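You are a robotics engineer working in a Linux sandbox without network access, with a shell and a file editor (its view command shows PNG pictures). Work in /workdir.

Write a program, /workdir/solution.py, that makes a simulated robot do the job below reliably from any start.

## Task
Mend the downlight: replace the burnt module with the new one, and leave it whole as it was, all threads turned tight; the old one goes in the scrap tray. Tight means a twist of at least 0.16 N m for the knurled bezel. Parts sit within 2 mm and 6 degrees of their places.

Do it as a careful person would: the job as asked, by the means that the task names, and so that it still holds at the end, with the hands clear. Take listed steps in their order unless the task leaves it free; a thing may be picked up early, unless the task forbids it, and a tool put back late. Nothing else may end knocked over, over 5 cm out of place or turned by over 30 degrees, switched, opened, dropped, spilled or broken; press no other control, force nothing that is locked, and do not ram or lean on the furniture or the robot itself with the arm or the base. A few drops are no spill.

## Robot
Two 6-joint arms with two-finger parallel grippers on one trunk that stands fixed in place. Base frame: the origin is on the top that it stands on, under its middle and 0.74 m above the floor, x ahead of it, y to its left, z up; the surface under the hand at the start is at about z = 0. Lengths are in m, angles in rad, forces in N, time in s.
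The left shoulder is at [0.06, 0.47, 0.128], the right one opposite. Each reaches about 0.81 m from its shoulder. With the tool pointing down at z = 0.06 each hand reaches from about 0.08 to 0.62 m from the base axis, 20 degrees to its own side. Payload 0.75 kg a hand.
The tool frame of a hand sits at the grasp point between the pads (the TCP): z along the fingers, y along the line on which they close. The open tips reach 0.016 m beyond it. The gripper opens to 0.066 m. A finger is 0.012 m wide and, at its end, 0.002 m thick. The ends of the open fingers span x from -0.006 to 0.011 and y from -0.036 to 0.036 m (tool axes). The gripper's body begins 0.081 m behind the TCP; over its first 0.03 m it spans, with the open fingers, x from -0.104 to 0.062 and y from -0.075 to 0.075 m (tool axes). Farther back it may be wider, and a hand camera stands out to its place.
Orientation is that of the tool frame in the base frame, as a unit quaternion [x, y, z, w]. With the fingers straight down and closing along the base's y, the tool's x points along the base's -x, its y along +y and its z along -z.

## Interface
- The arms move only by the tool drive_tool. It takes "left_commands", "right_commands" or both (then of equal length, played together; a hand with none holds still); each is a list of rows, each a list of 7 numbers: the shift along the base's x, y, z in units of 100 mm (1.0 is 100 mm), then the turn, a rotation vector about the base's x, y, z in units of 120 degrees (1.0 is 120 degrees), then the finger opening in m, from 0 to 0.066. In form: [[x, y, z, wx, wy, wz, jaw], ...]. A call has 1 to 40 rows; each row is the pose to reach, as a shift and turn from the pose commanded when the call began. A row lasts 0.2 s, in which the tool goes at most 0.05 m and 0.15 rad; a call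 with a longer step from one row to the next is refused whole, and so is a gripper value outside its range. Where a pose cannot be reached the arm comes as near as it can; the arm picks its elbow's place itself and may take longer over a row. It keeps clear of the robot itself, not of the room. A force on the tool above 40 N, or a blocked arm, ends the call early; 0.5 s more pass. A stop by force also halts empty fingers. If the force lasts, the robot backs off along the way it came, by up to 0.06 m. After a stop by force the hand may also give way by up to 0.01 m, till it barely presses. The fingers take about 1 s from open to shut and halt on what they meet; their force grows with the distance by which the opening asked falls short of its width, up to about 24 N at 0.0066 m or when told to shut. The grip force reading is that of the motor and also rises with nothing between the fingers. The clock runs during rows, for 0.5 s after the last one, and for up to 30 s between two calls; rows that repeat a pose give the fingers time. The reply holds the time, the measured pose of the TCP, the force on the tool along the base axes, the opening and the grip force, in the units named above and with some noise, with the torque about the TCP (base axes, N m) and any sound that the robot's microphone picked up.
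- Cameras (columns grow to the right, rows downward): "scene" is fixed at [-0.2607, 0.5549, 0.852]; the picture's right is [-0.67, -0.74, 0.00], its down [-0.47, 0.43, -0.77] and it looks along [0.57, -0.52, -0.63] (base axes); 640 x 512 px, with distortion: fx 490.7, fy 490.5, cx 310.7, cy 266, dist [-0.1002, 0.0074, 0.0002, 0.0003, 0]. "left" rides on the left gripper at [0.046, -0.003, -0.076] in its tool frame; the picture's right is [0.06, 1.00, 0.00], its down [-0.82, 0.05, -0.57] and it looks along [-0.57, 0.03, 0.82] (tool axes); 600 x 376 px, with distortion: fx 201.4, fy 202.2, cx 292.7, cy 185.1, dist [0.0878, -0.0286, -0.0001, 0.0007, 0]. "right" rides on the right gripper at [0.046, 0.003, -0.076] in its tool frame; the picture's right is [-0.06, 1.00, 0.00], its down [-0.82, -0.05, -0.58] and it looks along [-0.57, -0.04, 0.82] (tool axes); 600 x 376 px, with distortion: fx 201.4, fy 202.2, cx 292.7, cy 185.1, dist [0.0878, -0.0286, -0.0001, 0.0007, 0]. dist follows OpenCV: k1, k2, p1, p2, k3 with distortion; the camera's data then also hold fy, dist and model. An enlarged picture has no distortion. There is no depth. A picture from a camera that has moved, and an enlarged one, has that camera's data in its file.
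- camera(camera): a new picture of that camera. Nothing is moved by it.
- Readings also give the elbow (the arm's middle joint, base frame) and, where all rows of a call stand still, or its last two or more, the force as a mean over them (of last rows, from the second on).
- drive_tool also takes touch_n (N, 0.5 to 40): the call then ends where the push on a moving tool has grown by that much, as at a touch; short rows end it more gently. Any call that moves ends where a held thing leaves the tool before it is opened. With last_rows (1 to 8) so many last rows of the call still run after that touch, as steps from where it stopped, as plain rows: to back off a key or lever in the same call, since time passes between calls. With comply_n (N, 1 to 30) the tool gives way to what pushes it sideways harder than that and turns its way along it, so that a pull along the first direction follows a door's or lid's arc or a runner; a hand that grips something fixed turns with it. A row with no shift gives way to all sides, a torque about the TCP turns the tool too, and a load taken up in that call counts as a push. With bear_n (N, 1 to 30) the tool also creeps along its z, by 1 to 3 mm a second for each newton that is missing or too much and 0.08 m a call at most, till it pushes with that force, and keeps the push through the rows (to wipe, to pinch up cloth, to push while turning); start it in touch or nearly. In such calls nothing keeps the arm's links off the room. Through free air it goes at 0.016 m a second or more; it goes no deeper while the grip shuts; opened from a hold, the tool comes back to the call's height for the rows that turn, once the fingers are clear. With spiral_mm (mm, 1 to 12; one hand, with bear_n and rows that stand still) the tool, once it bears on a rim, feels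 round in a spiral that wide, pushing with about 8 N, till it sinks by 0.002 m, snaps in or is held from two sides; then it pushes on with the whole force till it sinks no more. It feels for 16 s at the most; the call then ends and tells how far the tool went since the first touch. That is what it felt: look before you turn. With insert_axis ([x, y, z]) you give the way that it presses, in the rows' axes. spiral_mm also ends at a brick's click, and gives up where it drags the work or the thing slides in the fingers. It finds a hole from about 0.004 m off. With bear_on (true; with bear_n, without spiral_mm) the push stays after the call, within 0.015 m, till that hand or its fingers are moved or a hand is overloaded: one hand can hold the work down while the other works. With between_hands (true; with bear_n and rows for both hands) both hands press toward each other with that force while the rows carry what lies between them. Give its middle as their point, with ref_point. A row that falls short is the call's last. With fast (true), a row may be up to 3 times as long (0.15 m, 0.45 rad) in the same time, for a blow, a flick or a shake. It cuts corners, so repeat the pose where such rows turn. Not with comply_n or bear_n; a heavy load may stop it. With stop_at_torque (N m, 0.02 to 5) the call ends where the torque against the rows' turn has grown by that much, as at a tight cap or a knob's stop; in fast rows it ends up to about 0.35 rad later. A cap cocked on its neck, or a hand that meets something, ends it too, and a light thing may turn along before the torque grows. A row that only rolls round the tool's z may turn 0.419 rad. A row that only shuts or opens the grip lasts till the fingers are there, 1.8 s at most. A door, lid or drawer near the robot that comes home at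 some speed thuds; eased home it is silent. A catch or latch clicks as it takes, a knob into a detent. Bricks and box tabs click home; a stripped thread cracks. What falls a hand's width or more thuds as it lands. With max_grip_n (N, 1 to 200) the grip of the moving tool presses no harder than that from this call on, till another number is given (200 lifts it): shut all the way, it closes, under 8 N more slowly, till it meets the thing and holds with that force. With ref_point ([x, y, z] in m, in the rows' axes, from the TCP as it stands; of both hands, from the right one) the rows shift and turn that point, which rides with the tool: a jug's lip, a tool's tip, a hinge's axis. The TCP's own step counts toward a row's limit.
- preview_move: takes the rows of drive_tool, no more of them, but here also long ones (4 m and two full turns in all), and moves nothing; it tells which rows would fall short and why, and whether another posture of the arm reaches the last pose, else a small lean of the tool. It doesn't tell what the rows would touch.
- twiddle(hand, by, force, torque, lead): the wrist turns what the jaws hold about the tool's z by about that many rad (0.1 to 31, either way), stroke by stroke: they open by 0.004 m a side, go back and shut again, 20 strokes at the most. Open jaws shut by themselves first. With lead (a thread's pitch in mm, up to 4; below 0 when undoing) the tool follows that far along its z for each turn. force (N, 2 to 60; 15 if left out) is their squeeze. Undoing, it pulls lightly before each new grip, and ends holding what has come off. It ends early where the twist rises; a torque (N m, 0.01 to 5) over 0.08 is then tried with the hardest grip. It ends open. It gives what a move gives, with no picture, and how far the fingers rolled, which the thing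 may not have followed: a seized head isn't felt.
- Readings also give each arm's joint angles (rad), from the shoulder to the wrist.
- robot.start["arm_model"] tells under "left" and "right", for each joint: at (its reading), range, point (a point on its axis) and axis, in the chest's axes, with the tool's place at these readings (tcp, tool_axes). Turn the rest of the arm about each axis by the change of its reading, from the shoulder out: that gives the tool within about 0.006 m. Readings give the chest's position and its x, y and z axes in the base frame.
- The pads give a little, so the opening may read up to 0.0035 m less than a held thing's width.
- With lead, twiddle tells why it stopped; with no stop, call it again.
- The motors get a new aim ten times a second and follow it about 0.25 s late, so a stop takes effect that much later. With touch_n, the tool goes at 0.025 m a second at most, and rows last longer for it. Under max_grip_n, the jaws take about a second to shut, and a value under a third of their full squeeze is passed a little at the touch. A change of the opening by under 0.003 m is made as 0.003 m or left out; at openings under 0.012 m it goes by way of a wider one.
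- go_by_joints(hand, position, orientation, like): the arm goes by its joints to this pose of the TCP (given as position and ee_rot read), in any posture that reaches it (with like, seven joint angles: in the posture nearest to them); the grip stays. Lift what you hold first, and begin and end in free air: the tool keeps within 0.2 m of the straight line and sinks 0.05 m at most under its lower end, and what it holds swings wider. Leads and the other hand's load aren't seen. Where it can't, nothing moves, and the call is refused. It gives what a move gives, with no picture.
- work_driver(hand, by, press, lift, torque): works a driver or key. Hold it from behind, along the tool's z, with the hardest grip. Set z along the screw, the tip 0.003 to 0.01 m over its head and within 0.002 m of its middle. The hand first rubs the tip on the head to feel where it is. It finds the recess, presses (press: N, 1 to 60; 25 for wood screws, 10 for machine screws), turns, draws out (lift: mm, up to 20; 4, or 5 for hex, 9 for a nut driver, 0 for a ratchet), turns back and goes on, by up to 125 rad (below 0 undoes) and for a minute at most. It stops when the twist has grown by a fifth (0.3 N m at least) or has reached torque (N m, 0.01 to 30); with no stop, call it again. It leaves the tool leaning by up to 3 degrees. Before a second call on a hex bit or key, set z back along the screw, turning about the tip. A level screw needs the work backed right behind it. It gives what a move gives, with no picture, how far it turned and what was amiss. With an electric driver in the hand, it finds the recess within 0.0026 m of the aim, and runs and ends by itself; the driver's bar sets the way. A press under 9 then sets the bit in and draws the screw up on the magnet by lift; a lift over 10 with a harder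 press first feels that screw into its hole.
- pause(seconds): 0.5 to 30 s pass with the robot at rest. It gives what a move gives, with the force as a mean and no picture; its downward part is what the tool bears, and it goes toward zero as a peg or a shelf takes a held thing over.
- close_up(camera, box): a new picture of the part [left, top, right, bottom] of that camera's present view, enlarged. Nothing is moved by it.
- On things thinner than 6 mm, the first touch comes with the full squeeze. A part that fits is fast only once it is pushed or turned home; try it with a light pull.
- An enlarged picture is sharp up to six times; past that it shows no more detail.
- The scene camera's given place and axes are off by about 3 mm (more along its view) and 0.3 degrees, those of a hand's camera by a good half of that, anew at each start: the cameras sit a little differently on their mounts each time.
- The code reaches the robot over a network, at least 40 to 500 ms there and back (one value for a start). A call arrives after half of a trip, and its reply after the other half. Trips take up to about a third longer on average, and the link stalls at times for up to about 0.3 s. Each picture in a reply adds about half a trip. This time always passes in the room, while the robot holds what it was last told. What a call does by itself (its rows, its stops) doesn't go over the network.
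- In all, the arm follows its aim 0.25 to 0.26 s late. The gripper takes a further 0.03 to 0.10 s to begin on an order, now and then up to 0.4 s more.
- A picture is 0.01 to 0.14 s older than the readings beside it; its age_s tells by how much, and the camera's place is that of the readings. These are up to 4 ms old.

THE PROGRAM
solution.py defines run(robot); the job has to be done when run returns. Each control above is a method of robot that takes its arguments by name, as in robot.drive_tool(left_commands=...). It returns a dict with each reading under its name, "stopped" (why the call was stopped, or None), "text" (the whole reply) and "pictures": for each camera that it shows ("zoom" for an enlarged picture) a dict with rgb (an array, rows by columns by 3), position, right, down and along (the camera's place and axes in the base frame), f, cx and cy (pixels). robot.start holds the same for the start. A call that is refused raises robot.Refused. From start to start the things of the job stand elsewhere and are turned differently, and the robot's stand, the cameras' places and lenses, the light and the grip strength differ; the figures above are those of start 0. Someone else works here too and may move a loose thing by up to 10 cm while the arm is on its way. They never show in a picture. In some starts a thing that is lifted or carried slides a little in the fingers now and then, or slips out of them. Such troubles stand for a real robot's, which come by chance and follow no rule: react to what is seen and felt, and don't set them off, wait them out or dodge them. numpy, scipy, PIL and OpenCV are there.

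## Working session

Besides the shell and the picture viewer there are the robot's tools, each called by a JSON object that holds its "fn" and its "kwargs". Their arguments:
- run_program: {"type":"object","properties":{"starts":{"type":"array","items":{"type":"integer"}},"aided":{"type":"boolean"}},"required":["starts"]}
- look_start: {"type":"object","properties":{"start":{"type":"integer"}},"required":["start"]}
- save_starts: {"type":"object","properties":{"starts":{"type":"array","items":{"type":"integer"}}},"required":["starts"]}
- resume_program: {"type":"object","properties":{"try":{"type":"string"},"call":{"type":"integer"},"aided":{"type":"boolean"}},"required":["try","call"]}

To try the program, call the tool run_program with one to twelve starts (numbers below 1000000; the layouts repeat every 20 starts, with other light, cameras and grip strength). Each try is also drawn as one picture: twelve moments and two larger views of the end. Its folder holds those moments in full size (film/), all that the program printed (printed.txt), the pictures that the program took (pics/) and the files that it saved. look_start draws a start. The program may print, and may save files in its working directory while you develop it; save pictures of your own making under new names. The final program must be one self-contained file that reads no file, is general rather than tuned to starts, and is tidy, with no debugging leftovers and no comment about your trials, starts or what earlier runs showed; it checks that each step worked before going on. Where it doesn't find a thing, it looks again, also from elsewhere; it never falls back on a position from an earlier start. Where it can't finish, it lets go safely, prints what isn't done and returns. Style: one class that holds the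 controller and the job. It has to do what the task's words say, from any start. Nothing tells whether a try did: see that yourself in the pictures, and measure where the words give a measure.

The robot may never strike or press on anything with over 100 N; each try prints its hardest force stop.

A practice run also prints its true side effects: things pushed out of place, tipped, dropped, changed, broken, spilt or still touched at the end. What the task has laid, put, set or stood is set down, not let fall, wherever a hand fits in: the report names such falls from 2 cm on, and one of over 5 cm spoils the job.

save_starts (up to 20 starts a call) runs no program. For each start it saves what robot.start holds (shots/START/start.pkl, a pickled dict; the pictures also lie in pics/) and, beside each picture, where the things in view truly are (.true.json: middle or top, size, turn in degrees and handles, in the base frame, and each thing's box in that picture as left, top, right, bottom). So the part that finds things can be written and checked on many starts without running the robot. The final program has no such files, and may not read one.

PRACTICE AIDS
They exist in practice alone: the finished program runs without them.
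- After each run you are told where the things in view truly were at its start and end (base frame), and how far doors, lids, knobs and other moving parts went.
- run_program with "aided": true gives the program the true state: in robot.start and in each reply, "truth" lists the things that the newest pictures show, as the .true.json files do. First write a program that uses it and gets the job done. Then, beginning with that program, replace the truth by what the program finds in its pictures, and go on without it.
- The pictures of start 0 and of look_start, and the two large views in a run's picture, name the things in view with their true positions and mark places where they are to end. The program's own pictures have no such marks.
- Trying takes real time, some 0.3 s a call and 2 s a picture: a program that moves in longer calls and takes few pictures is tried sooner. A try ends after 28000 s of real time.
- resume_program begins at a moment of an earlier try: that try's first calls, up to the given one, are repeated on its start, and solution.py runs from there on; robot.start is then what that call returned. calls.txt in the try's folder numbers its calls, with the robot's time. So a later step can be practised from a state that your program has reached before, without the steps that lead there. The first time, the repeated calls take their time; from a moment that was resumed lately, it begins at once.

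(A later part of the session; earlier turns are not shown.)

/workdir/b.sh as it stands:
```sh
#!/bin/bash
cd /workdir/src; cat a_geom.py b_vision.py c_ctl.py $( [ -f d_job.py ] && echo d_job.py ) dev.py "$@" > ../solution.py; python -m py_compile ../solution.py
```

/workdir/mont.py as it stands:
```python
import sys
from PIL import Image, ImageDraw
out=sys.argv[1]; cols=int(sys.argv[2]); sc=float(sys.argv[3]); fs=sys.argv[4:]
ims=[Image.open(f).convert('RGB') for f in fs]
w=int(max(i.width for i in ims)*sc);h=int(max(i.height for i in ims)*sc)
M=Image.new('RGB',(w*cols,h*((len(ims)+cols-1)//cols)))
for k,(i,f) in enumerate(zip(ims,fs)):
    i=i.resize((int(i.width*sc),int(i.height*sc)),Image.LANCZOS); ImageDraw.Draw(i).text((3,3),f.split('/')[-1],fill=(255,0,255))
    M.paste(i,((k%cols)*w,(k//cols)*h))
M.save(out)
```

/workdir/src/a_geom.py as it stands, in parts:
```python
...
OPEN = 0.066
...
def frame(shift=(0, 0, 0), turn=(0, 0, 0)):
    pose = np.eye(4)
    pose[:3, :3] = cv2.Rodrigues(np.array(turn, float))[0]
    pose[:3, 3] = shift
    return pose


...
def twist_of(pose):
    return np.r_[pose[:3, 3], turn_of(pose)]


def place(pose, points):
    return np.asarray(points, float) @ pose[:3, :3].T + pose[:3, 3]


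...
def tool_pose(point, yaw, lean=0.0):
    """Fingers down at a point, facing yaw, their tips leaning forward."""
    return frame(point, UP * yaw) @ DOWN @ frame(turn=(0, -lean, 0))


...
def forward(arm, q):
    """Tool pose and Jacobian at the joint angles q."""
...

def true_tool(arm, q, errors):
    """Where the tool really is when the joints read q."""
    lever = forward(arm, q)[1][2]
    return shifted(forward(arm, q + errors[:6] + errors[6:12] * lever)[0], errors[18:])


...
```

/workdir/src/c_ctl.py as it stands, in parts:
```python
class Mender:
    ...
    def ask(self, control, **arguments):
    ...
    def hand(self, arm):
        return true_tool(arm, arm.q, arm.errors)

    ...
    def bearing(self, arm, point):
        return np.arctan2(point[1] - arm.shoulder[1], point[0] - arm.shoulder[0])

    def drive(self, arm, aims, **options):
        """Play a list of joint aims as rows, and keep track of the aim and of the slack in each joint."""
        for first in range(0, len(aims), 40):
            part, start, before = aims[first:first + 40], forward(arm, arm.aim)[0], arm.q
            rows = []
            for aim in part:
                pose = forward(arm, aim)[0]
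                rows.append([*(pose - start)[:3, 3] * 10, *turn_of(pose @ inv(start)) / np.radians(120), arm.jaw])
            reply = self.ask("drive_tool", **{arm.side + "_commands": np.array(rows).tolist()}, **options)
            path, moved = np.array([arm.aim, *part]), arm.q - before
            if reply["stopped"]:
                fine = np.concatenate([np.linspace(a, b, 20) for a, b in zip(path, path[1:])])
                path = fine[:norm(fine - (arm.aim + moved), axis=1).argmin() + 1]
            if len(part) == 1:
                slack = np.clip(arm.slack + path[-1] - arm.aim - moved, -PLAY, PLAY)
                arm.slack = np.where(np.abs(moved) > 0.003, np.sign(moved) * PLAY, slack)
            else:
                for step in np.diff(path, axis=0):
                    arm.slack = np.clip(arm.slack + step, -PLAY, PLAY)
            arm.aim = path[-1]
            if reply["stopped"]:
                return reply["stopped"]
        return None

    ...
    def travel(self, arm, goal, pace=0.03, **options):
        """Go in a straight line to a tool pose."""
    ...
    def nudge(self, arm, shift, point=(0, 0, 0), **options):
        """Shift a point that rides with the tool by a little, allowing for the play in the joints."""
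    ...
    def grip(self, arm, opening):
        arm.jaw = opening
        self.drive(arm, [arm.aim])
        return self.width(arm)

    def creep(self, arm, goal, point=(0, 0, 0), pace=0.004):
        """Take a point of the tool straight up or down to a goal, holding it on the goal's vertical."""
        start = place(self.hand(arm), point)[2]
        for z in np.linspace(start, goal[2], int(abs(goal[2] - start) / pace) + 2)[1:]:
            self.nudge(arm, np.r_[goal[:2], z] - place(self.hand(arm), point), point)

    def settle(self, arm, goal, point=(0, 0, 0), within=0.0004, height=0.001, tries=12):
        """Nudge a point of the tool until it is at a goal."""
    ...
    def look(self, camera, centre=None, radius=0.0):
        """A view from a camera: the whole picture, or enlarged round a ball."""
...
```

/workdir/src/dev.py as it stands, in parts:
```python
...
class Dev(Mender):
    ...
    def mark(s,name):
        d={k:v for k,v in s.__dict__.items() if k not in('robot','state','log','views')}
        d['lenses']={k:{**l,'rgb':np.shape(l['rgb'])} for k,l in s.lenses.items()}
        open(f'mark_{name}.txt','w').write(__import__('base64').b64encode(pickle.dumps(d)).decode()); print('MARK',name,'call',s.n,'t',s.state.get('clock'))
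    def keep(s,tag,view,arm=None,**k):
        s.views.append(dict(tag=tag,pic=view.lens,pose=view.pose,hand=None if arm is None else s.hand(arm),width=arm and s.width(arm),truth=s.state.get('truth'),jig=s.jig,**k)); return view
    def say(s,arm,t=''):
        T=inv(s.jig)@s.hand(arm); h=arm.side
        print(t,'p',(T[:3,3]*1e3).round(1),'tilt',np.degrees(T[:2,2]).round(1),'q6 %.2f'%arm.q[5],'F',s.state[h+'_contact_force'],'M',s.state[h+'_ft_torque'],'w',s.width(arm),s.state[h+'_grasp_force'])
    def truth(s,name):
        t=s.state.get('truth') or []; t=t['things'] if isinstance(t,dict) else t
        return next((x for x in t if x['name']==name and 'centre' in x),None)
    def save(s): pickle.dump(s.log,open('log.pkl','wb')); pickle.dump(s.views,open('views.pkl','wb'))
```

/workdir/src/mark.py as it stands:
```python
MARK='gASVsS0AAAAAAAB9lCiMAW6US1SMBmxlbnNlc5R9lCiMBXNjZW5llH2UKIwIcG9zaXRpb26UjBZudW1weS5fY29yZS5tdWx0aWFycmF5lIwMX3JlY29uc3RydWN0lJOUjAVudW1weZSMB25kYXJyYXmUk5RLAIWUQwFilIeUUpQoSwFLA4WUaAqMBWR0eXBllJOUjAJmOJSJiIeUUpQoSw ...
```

View /workdir/start0/pics/000_scene.png

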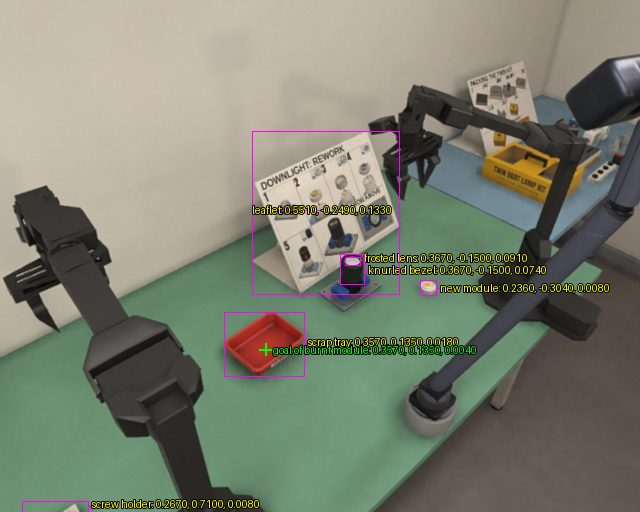

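```bash
cd /workdir; ls mine | head -80; cat runs/018_start0/printed.txt | tail -60 | cut -c1-220
```

```text
calib.pkl
f0.png
f1.png
f2.png
f3.png
f4.png
f5.png
f6.png
f7.png
m.png
m2.png
sc0.png
sc1.png
sc2.png
sc3.png
sc4.png
  up p [  0.3  -0.1 132. ] tilt [8.9 8.9] q6 0.01 F [-0.1, -0.4, -2.4] M [0.06, -0.01, 0.04] w 0.0563 23.8
  up p [  0.5  -0.5 136.1] tilt [9.  8.8] q6 0.02 F [0.4, 0.1, -1.8] M [0.05, 0.03, 0.03] w 0.0563 24.0
  up p [  0.4  -0.3 139.5] tilt [9.  8.8] q6 0.02 F [1.6, -1.1, -2.9] M [0.02, 0.0, 0.0] w 0.0563 23.7
  up p [  0.3   0.3 144.1] tilt [9.  8.7] q6 0.03 F [0.7, 0.0, -3.4] M [0.06, 0.03, 0.06] w 0.0563 24.2
  up p [  0.5   0.2 148.1] tilt [9.  8.7] q6 0.03 F [0.8, -0.2, -2.2] M [0.06, -0.01, 0.03] w 0.0563 24.3
  dn p [-116.9  -17.7   47.3] tilt [ 9.9 10.1] q6 0.31 F [0.4, -0.4, 0.5] M [-0.02, 0.05, 0.02] w 0.0563 24.1
  dn p [-117.5  -18.1   44. ] tilt [ 9.9 10.1] q6 0.31 F [1.4, 0.1, 1.1] M [-0.04, 0.04, 0.04] w 0.0563 23.6
  dn p [-117.4  -17.5   41. ] tilt [ 9.9 10.2] q6 0.31 F [0.4, 0.4, 1.1] M [-0.04, 0.02, 0.02] w 0.0563 23.9
  dn p [-117.3  -17.1   39.4] tilt [10.  10.3] q6 0.32 F [0.3, -0.4, 3.4] M [-0.1, 0.13, 0.03] w 0.0563 23.9
  dn p [-117.1  -16.8   39. ] tilt [10.1 10.4] q6 0.32 F [-1.7, -4.1, 11.0] M [-0.17, 0.07, -0.06] w 0.0563 24.1
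  dn p [-116.3  -16.1   36.5] tilt [10.2 10.7] q6 0.31 F [-1.4, -3.7, 11.9] M [-0.15, 0.11, -0.06] w 0.0563 23.5
open p [-116.8  -17.    31.7] tilt [10.  10.2] q6 0.31 F [0.3, 0.4, 1.5] M [-0.08, 0.07, -0.01] w 0.066 0.0
[{'name': 'new module', 'centre': [0.236, -0.304, 0.008], 'size': [0.041, 0.041, 0.015], 'yaw': 68.0, 'tilt': 0, 'foot_top_z': [0.0, 0.015]}, {'name': 'round reflector', 'centre': [0.367, -0.151, 0.08], 'size': [0.045, 0
MARK open call 144 t 184.2
down p [ 0.   0.1 90.9] tilt [ 9.6 10.2] q6 -0.00 F [0.2, 0.9, 1.7] M [-0.04, 0.03, 0.03] w 0.066 0.0
True
set p [-0.3  0.2 91.9] tilt [9.1 9.6] q6 -0.00 F [-3.1, -2.9, -0.6] M [-0.01, 0.02, -0.08] w 0.066 0.0
shut p [ 0.   0.4 92. ] tilt [9.1 9.6] q6 -0.00 F [-1.9, -1.0, 0.2] M [-0.01, 0.0, -0.03] w 0.043 24.1
  up p [-0.3 -0.1 94.9] tilt [8.8 9.2] q6 -0.00 F [-0.7, -1.8, -1.7] M [0.04, -0.02, -0.01] w 0.043 24.0
  up p [-0.1  0.2 99.8] tilt [8.3 8.7] q6 -0.00 F [-0.7, 0.5, -2.1] M [0.06, -0.01, -0.01] w 0.043 23.9
  up p [  0.1   0.3 102.4] tilt [8.2 8.7] q6 -0.00 F [-0.1, 0.5, -2.7] M [0.06, 0.0, 0.03] w 0.043 24.1
  up p [ -0.1   0.2 109.3] tilt [8.3 8.7] q6 -0.00 F [0.7, -0.1, -2.6] M [0.04, 0.0, 0.0] w 0.043 24.0
  up p [ -0.1   0.1 112.3] tilt [8.3 8.6] q6 -0.00 F [-0.4, 0.0, -2.0] M [0.04, -0.01, 0.01] w 0.043 23.5
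  up p [  0.3   0.2 114.7] tilt [8.3 8.6] q6 -0.00 F [-0.3, -0.2, -3.3] M [0.01, -0.04, 0.03] w 0.043 24.7
  dn p [ -36.7 -119.3   26.1] tilt [ 9.6 10.4] q6 -0.28 F [-0.3, 0.6, 0.9] M [-0.02, 0.05, -0.03] w 0.043 23.9
  dn p [ -36.6 -119.4   24.2] tilt [ 9.8 10.5] q6 -0.28 F [-0.6, 0.7, 1.0] M [-0.05, 0.0, -0.03] w 0.043 23.5
  dn p [ -36.7 -119.2   21.4] tilt [ 9.6 10.5] q6 -0.28 F [-0.1, 1.3, 1.4] M [-0.06, 0.03, -0.01] w 0.043 23.6
  dn p [ -36.7 -119.1   20.7] tilt [ 9.7 10.6] q6 -0.29 F [-0.5, -1.2, 6.7] M [-0.18, 0.15, -0.02] w 0.043 24.0
  dn p [ -36.5 -118.9   20.2] tilt [ 9.8 10.7] q6 -0.29 F [-5.9, -4.2, 19.0] M [-0.23, 0.12, -0.02] w 0.043 23.6
  dn p [ -36.3 -118.6   19.6] tilt [ 9.9 10.9] q6 -0.29 F [-8.0, -7.8, 21.8] M [-0.13, 0.2, -0.06] w 0.0432 24.5
open p [ -42.4 -113.    16.8] tilt [ 9.4 10.7] q6 -0.26 F [-12.0, -4.2, 23.0] M [-0.74, -0.08, -0.44] w 0.0646 0.0
Traceback (most recent call last):
  File "solution.py", line 568, in run
    take(J,.092,.025,'lens'); B=np.array([.33,-.27,0]); put(B,.092-.072,'lens'); tour('lens table',B+[0,0,.012],.032,.05); print(s.state['truth'])
                                                                                 ~~~~^^^^^^^^^^^^^^^^^^^^^^^^^^^^^^^^^^^^
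  File "solution.py", line 551, in tour
    s.travel(a,tool_pose(P+Rotation.from_euler('z',az).apply([dr,0,h]),az+yaw,lean)); s.ask('pause',seconds=.5)
    ~~~~~~~~^^^^^^^^^^^^^^^^^^^^^^^^^^^^^^^^^^^^^^^^^^^^^^^^^^^^^^^^^^^^^^^^^^^^^^^^
  File "solution.py", line 430, in travel
    return self.follow(arm, path, **options)
           ~~~~~~~~~~~^^^^^^^^^^^^^^^^^^^^^^
  File "solution.py", line 416, in follow
    return self.drive(arm, aims, **options)
           ~~~~~~~~~~^^^^^^^^^^^^^^^^^^^^^^
  File "solution.py", line 394, in drive
    reply = self.ask("drive_tool", **{arm.side + "_commands": np.array(rows).tolist()}, **options)
  File "solution.py", line 525, in ask
    r=super().ask(control, **a); s.n+=1
  File "solution.py", line 358, in ask
    reply = getattr(self.robot, control)(**arguments)
Refused: row 1 steps farther than a row can; nothing moved
```

```bash
cd /workdir; python - <<'E'
import re
p='src/c_ctl.py'; s=open(p).read()
s=s.replace('''        """Play a list of joint aims as rows, and keep track of the aim and of the slack in each joint."""
''','''        """Play a list of joint aims as rows, and keep track of the aim and of the slack in each joint."""
        aims = [aim for a, b in zip([arm.aim, *aims], aims) for aim in short_steps(arm, a, b)]
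''')
open(p,'w').write(s)
p='src/a_geom.py'; s=open(p).read()
s=s.replace('''def true_tool(''','''def short_steps(arm, start, end):
    """The step between two sets of joint angles, cut into pieces that fit into a row."""
    step = twist_of(inv(forward(arm, start)[0]) @ forward(arm, end)[0])
    turn_limit = 0.41 if np.array_equal(start[:5], end[:5]) else 0.14
    return np.linspace(start, end, int(max(norm(step[:3]) / 0.046, norm(step[3:]) / turn_limit)) + 2)[1:]


def true_tool(''')
open(p,'w').write(s)
E
cat > src/x2.py <<'E'
def run(robot):
    s=Dev(robot,MARK)
    try:
        J=s.jig[:3,3]; a=s.arms['right']; az=s.bearing(a,J); L=.25
        def tour(tag,P,r,h,poses=((0,.25,0),(0,.6,-.03),(1.2,0,0),(-1.2,.0,0))):
            az=s.bearing(a,P)
            for yaw,lean,dr in poses:
                s.travel(a,tool_pose(P+Rotation.from_euler('z',az).apply([dr,0,h]),az+yaw,lean)); s.ask('pause',seconds=.5)
                s.keep(tag,s.look(a.side,P,r),a)
            s.travel(a,tool_pose(P+[0,0,h],az,L))
        def take(P,h,lift,tag):
            s.travel(a,tool_pose(P+[0,0,h+.03],az,L)); s.travel(a,tool_pose(P+[0,0,h+.015],az,L)); s.creep(a,P+[0,0,h-.001],pace=.008); s.say(a,'down')
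            print(s.settle(a,P+[0,0,h],within=.0005)); s.say(a,'set'); s.grip(a,0); s.say(a,'shut')
            s.keep(tag+' held',s.look(a.side,s.hand(a)[:3,3],.035),a)
            for z in np.arange(.004,lift,.004):
                s.nudge(a,P+[0,0,h+z]-s.hand(a)[:3,3]); s.say(a,'  up')
            s.keep(tag+' held',s.look(a.side,s.hand(a)[:3,3],.04),a); s.keep(tag+' held',s.look(a.side),a); s.keep(tag+' scene',s.look('scene',P+[0,0,h+lift-.02],.045),a)
        def put(P,h,tag):
            s.travel(a,tool_pose(np.r_[P[:2],s.hand(a)[2,3]],az,L)); s.travel(a,tool_pose(P+[0,0,h+.012],az,L)); s.keep(tag+' held',s.look(a.side,s.hand(a)[:3,3],.04),a)
            s.creep(a,P+[0,0,h+.001]); s.say(a,'  dn')
            s.grip(a,OPEN); s.say(a,'open'); s.travel(a,tool_pose(P+[0,0,h+.05],az,L))
        s.travel(a,tool_pose(J+[0,0,.125],az,0))
        take(J,.092,.058,'bezel'); B=np.array([.25,-.17,0]); put(B,.092-.0532,'bezel'); s.keep('bezel table',s.look(a.side,B+[0,0,.03],.04),a)
        s.travel(a,tool_pose(B+[0,0,.14],az,L)); s.mark('open')
        take(J,.094,.025,'lens'); B=np.array([.33,-.27,0]); put(B,.094-.0715,'lens'); tour('lens table',B+[0,0,.012],.032,.05); print(s.state['truth'])
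        s.travel(a,tool_pose(B+[0,0,.12],az,L)); tour('burnt stack',J+[0,0,.065],.033,.045); print(s.state['truth']); s.mark('bare')
        N=np.array(s.truth('new module')['centre']); tour('new table',N,.03,.05); s.travel(a,tool_pose(N+[0,0,.12],az,L)); s.mark('bare2')
    finally: s.save()
E
echo "MARK='$(cat runs/017_start0/mark_free.txt)'" > src/mark.py; ./b.sh mark.py x2.py
```

```text
(no output)
```

{"fn": "resume_program", "kwargs": {"try": "017_start0", "call": 84, "aided": true}}

```text
start 0: the program ran to its end; ended at 239 s after 101 calls; force stops 0; side effects: none; picture: runs/019_start0/film.png
truly, at the start (base frame, m): new module middle [0.236, -0.304, 0.008], turned 68.0 degrees; frosted lens middle [0.367, -0.15, 0.091], turned -90.0 degrees; knurled bezel middle [0.367, -0.15, 0.074], turned -90.0 degrees; scrap tray top [0.357, 0.135, 0.004], turned -87.0 degrees; leaflet middle [0.551, -0.249, 0.133], turned -87.0 degrees; screw holder middle [0.267, 0.71, 0.008], turned -90.0 degrees; scrap tray middle [0.357, 0.135, 0.018], turned -87.0 degrees
truly, at the end (base frame, m): new module middle [0.236, -0.304, 0.008], turned 68.0 degrees; round reflector middle [0.331, -0.27, 0.009], turned -90.0 degrees; frosted lens middle [0.331, -0.27, 0.02], turned -90.0 degrees; knurled bezel middle [0.251, -0.169, 0.026], turned 70.0 degrees; burnt module middle [0.367, -0.15, 0.068], turned -90.0 degrees; scrap tray top [0.357, 0.135, 0.004], turned -87.0 degrees; leaflet middle [0.551, -0.249, 0.133], turned -87.0 degrees; screw holder middle [0.267, 0.71, 0.008], turned -90.0 degrees; scrap tray middle [0.357, 0.135, 0.018], turned -87.0 degrees
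w module', 'centre': [0.236, -0.304, 0.008], 'size': [0.041, 0.041, 0.015], 'yaw': 68.0, 'tilt': 0, 'foot_top_z': [0.0, 0.015]}, {'name': 'round reflector', 'centre': [0.331, -0.27, 0.009], 'size': [0.045, 0.045, 0.018], 'yaw': -90.0, 'tilt': 0, 'foot_top_z': [0.0, 0.018]}, {'name': 'frosted lens', 'centre': [0.331, -0.27, 0.02], 'size': [0.045, 0.045, 0.013], 'yaw': -90.0, 'tilt': 0, 'foot_top_z': [0.013, 0.026]}, {'name': 'knurled bezel', 'centre': [0.251, -0.169, 0.026], 'size': [0.057, 0.057, 0.052], 'yaw': 70.0, 'tilt': 0, 'foot_top_z': [0.0, 0.052]}, {'name': 'burnt module', 'centre': [0.367, -0.15, 0.068], 'size': [0.041, 0.041, 0.015], 'yaw': -90.0, 'tilt': 0, 'foot_top_z': [0.06, 0.075]}, {'name': 'scrap tray', 'top': [0.357, 0.135, 0.004], 'size': [0.118, 0.088], 'yaw': -87.0}, {'name': 'leaflet', 'centre': [0.551, -0.249, 0.133], 'size': [0.42, 0.193, 0.265], 'yaw': -87.0, 'tilt': 0, 'foot_top_z': [0.0, 0.265]}, {'name': 'screw holder', 'centre': [0.267, 0.71, 0.008], 'size': [0.19, 0.04, 0.016], 'yaw': -90.0, 'tilt': 0, 'foot_top_z': [0.0, 0.016]}, {'name': 'scrap tray', 'centre': [0.357, 0.135, 0.018], 'size': [0.15, 0.12, 0.035], 'yaw': -87.0, 'tilt': 0, 'foot_top_z': [0.0, 0.035]}]
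[{'name': 'new module', 'centre': [0.236, -0.304, 0.008], 'size': [0.041, 0.041, 0.015], 'yaw': 68.0, 'tilt': 0, 'foot_top_z': [0.0, 0.015]}, {'name': 'round reflector', 'centre': [0.331, -0.27, 0.009], 'size': [0.045, 0.045, 0.018], 'yaw': -90.0, 'tilt': 0, 'foot_top_z': [0.0, 0.018]}, {'name': 'frosted lens', 'centre': [0.331, -0.27, 0.02], 'size': [0.045, 0.045, 0.013], 'yaw': -90.0, 'tilt': 0, 'foot_top_z': [0.013, 0.026]}, {'name': 'knurled bezel', 'centre': [0.251, -0.169, 0.026], 'size': [0.057, 0.057, 0.052], 'yaw': 70.0, 'tilt': 0, 'foot_top_z': [0.0, 0.052]}, {'name': 'burnt module', 'centre': [0.367, -0.15, 0.068], 'size': [0.041, 0.041, 0.015], 'yaw': -90.0, 'tilt': 0, 'foot_top_z': [0.06, 0.075]}, {'name': 'scrap tray', 'top': [0.357, 0.135, 0.004], 'size': [0.118, 0.088], 'yaw': -87.0}, {'name': 'leaflet', 'centre': [0.551, -0.249, 0.133], 'size': [0.42, 0.193, 0.265], 'yaw': -87.0, 'tilt': 0, 'foot_top_z': [0.0, 0.265]}, {'name': 'scrap tray', 'centre': [0.357, 0.135, 0.018], 'size': [0.15, 0.12, 0.035], 'yaw': -87.0, 'tilt': 0, 'foot_top_z': [0.0, 0.035]}, {'name': 'screw holder', 'centre': [0.267, 0.71, 0.008], 'size': [0.19, 0.04, 0.016], 'yaw': -90.0, 'tilt': 0, 'foot_top_z': [0.0, 0.016]}]
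MARK bare call 171 t 216.3
MARK bare2 call 185 t 238.6
```

```bash
cd /workdir; ls runs/019_start0/pics/*.png; tail -3 runs/019_start0/calls.txt; python mont.py mine/m.png 3 0.85 $(ls runs/019_start0/pics/*.png | tail -12)
```

```text
runs/019_start0/pics/105_zoom.png
runs/019_start0/pics/115_zoom.png
runs/019_start0/pics/131_zoom.png
runs/019_start0/pics/132_right.png
runs/019_start0/pics/133_zoom.png
runs/019_start0/pics/137_zoom.png
runs/019_start0/pics/143_zoom.png
runs/019_start0/pics/152_zoom.png
runs/019_start0/pics/160_zoom.png
runs/019_start0/pics/161_right.png
runs/019_start0/pics/162_zoom.png
runs/019_start0/pics/165_zoom.png
runs/019_start0/pics/174_zoom.png
runs/019_start0/pics/177_zoom.png
runs/019_start0/pics/181_zoom.png
runs/019_start0/pics/184_zoom.png
runs/019_start0/pics/190_zoom.png
runs/019_start0/pics/193_zoom.png
runs/019_start0/pics/197_zoom.png
runs/019_start0/pics/200_zoom.png
runs/019_start0/pics/205_zoom.png
runs/019_start0/pics/208_zoom.png
runs/019_start0/pics/211_zoom.png
runs/019_start0/pics/215_zoom.png
183 233.9 s close_up
184 237.4 s drive_tool
185 238.6 s drive_tool
```

View /workdir/mine/m.png

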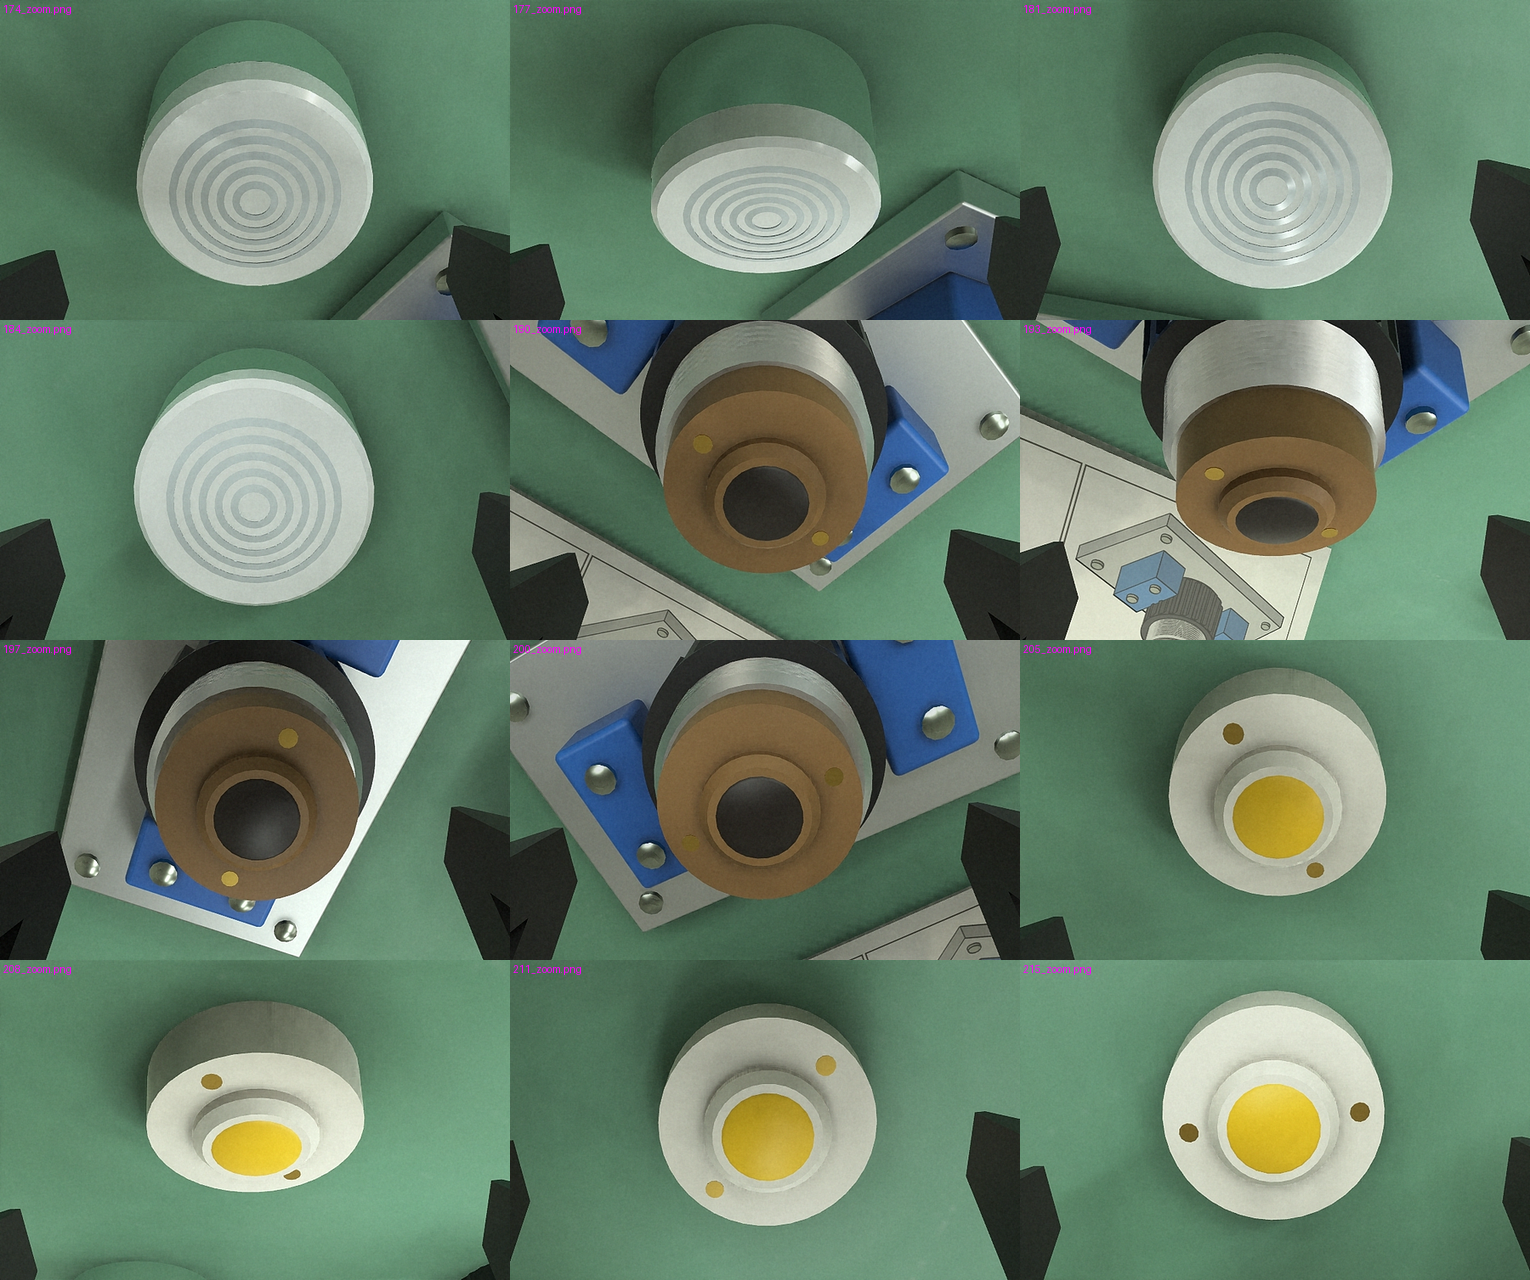

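```bash
cd /workdir; cat > src/x3.py <<'E'
def run(robot):
    s=Dev(robot,MARK)
    try:
        J=s.jig[:3,3]; a=s.arms['right']; az=s.bearing(a,J); L=.25; TIP=np.array([0,0,.012])
        def at(P,yaw,lean): return tool_pose(P,yaw,lean)@frame(-TIP)
        def tour(tag,P,r,h,poses=((0,.25,0),(0,.6,-.03),(1.2,0,0),(-1.2,.0,0))):
            az=s.bearing(a,P)
            for yaw,lean,dr in poses:
                s.travel(a,tool_pose(P+Rotation.from_euler('z',az).apply([dr,0,h]),az+yaw,lean)); s.ask('pause',seconds=.5)
                s.keep(tag,s.look(a.side,P,r),a)
            s.travel(a,tool_pose(P+[0,0,h],az,L))
        def take(P,h,lift,tag):
            s.travel(a,at(P+[0,0,h+.03],az,L)); s.travel(a,at(P+[0,0,h+.015],az,L)); s.creep(a,P+[0,0,h],TIP,pace=.006); s.say(a,'down')
            print(s.settle(a,P+[0,0,h],TIP,within=.0005)); s.say(a,'set'); s.grip(a,0); s.say(a,'shut')
            s.keep(tag+' held',s.look(a.side,place(s.hand(a),TIP),.035),a)
            for z in np.arange(.003,lift,.003):
                s.nudge(a,P+[0,0,h+z]-place(s.hand(a),TIP),TIP); s.say(a,'  up')
            s.keep(tag+' held',s.look(a.side,place(s.hand(a),TIP),.04),a); s.keep(tag+' scene',s.look('scene',P+[0,0,h+lift-.02],.045),a)
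        def put(P,h,tag):
            s.travel(a,at(np.r_[P[:2],place(s.hand(a),TIP)[2]],az,L)); s.travel(a,at(P+[0,0,h+.012],az,L)); s.keep(tag+' held',s.look(a.side,place(s.hand(a),TIP),.04),a)
            s.creep(a,P+[0,0,h+.001],TIP); s.say(a,'  dn')
            s.grip(a,OPEN); s.say(a,'open'); s.travel(a,at(P+[0,0,h+.05],az,L))
        s.travel(a,tool_pose(J+[0,0,.125],az,L))
        take(J,.069,.025,'burnt'); B=np.array([.29,-.05,0]); put(B,.069-.060,'burnt'); tour('burnt table',B+[0,0,.008],.03,.05,((0,.25,0),(0,.6,-.03))); print(s.truth('burnt module'))
        s.travel(a,tool_pose(B+[0,0,.12],az,L)); tour('neck',J+[0,0,.06],.033,.045,((0,.25,0),(0,.6,-.03),(-.9,.6,-.03),(1.2,0,0),(-1.2,.0,0))); s.mark('neck')
    finally: s.save()
E
echo "MARK='$(cat runs/019_start0/mark_bare2.txt)'" > src/mark.py; ./b.sh mark.py x3.py
```

```text
(no output)
```

{"fn": "resume_program", "kwargs": {"try": "019_start0", "call": 185, "aided": true}}

```text
start 0: the program ran to its end; ended at 306 s after 57 calls; force stops 0; side effects: none; picture: runs/020_start0/film.png
truly, at the start (base frame, m): new module middle [0.236, -0.304, 0.008], turned 68.0 degrees; frosted lens middle [0.367, -0.15, 0.091], turned -90.0 degrees; knurled bezel middle [0.367, -0.15, 0.074], turned -90.0 degrees; scrap tray top [0.357, 0.135, 0.004], turned -87.0 degrees; leaflet middle [0.551, -0.249, 0.133], turned -87.0 degrees; screw holder middle [0.267, 0.71, 0.008], turned -90.0 degrees; scrap tray middle [0.357, 0.135, 0.018], turned -87.0 degrees
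truly, at the end (base frame, m): new module middle [0.236, -0.304, 0.008], turned 68.0 degrees; round reflector middle [0.331, -0.27, 0.009], turned -90.0 degrees; frosted lens middle [0.331, -0.27, 0.02], turned -90.0 degrees; knurled bezel middle [0.251, -0.169, 0.026], turned 70.0 degrees; burnt module middle [0.29, -0.051, 0.008], turned -91.0 degrees; scrap tray top [0.357, 0.135, 0.004], turned -87.0 degrees; leaflet middle [0.551, -0.249, 0.133], turned -87.0 degrees; scrap tray middle [0.357, 0.135, 0.018], turned -87.0 degrees; screw holder middle [0.267, 0.71, 0.008], turned -90.0 degrees
down p [-2.9 -2.5 80. ] tilt [ 9.9 10.3] q6 -0.01 F [1.1, 0.2, 1.1] M [-0.06, 0.06, -0.03] w 0.066 0.0
True
set p [-2.2 -1.9 80.4] tilt [9.4 9.8] q6 -0.02 F [1.8, 2.1, -0.2] M [-0.01, -0.08, -0.04] w 0.066 0.1
shut p [-2.7 -2.3 80.4] tilt [9.2 9.8] q6 -0.03 F [3.0, 3.5, -1.1] M [-0.04, -0.01, -0.06] w 0.04 24.3
  up p [-2.6 -2.3 82.7] tilt [8.9 9.7] q6 -0.03 F [-0.7, -0.4, -1.6] M [0.04, -0.08, -0.05] w 0.04 23.5
  up p [-1.4 -2.9 86.9] tilt [8.6 9.3] q6 -0.03 F [-0.8, 0.7, -1.5] M [0.01, 0.0, -0.03] w 0.04 23.7
  up p [-1.3 -3.1 87.5] tilt [8.4 9.2] q6 -0.03 F [0.2, -0.6, -1.6] M [0.03, 0.02, 0.06] w 0.04 23.7
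  up p [-0.5 -2.6 92.9] tilt [8.4 9.2] q6 -0.03 F [0.1, -0.6, -2.3] M [0.0, -0.07, 0.01] w 0.04 23.8
  up p [-1.7 -1.9 95.2] tilt [8.6 9.1] q6 -0.02 F [0.6, 0.2, -1.9] M [0.03, -0.02, -0.02] w 0.04 24.0
  up p [-1.8 -1.8 99. ] tilt [8.6 9.1] q6 -0.02 F [0.9, -0.4, -2.6] M [0.05, 0.01, 0.04] w 0.04 23.5
  up p [ -2.1  -2.2 102.5] tilt [8.6 9.1] q6 -0.02 F [-0.9, -0.8, -2.6] M [0.05, -0.06, 0.05] w 0.04 23.5
  up p [ -2.1  -2.  104.5] tilt [8.6 9.1] q6 -0.02 F [0.4, 0.1, -2.2] M [0.06, -0.01, 0.01] w 0.04 24.1
  dn p [-80.1  97.6  20.4] tilt [9.7 9.7] q6 0.38 F [-1.8, -4.4, -0.2] M [0.01, -0.02, 0.01] w 0.04 23.6
open p [-78.7  97.8  21. ] tilt [9.8 9.6] q6 0.38 F [-1.1, -2.7, 0.4] M [0.02, 0.02, 0.01] w 0.066 0.1
{'name': 'burnt module', 'centre': [0.29, -0.051, 0.008], 'size': [0.041, 0.041, 0.015], 'yaw': -91.0, 'tilt': 0, 'foot_top_z': [0.0, 0.015]}
MARK neck call 242 t 305.5
```

```bash
cd /workdir; cat runs/020_start0/printed.txt | cut -c1-200; python mont.py mine/m.png 3 0.85 $(ls runs/020_start0/pics/*.png | tail -12)
```

```text
down p [-2.9 -2.5 80. ] tilt [ 9.9 10.3] q6 -0.01 F [1.1, 0.2, 1.1] M [-0.06, 0.06, -0.03] w 0.066 0.0
True
set p [-2.2 -1.9 80.4] tilt [9.4 9.8] q6 -0.02 F [1.8, 2.1, -0.2] M [-0.01, -0.08, -0.04] w 0.066 0.1
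shut p [-2.7 -2.3 80.4] tilt [9.2 9.8] q6 -0.03 F [3.0, 3.5, -1.1] M [-0.04, -0.01, -0.06] w 0.04 24.3
  up p [-2.6 -2.3 82.7] tilt [8.9 9.7] q6 -0.03 F [-0.7, -0.4, -1.6] M [0.04, -0.08, -0.05] w 0.04 23.5
  up p [-1.4 -2.9 86.9] tilt [8.6 9.3] q6 -0.03 F [-0.8, 0.7, -1.5] M [0.01, 0.0, -0.03] w 0.04 23.7
  up p [-1.3 -3.1 87.5] tilt [8.4 9.2] q6 -0.03 F [0.2, -0.6, -1.6] M [0.03, 0.02, 0.06] w 0.04 23.7
  up p [-0.5 -2.6 92.9] tilt [8.4 9.2] q6 -0.03 F [0.1, -0.6, -2.3] M [0.0, -0.07, 0.01] w 0.04 23.8
  up p [-1.7 -1.9 95.2] tilt [8.6 9.1] q6 -0.02 F [0.6, 0.2, -1.9] M [0.03, -0.02, -0.02] w 0.04 24.0
  up p [-1.8 -1.8 99. ] tilt [8.6 9.1] q6 -0.02 F [0.9, -0.4, -2.6] M [0.05, 0.01, 0.04] w 0.04 23.5
  up p [ -2.1  -2.2 102.5] tilt [8.6 9.1] q6 -0.02 F [-0.9, -0.8, -2.6] M [0.05, -0.06, 0.05] w 0.04 23.5
  up p [ -2.1  -2.  104.5] tilt [8.6 9.1] q6 -0.02 F [0.4, 0.1, -2.2] M [0.06, -0.01, 0.01] w 0.04 24.1
  dn p [-80.1  97.6  20.4] tilt [9.7 9.7] q6 0.38 F [-1.8, -4.4, -0.2] M [0.01, -0.02, 0.01] w 0.04 23.6
open p [-78.7  97.8  21. ] tilt [9.8 9.6] q6 0.38 F [-1.1, -2.7, 0.4] M [0.02, 0.02, 0.01] w 0.066 0.1
{'name': 'burnt module', 'centre': [0.29, -0.051, 0.008], 'size': [0.041, 0.041, 0.015], 'yaw': -91.0, 'tilt': 0, 'foot_top_z': [0.0, 0.015]}
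MARK neck call 242 t 305.5
```

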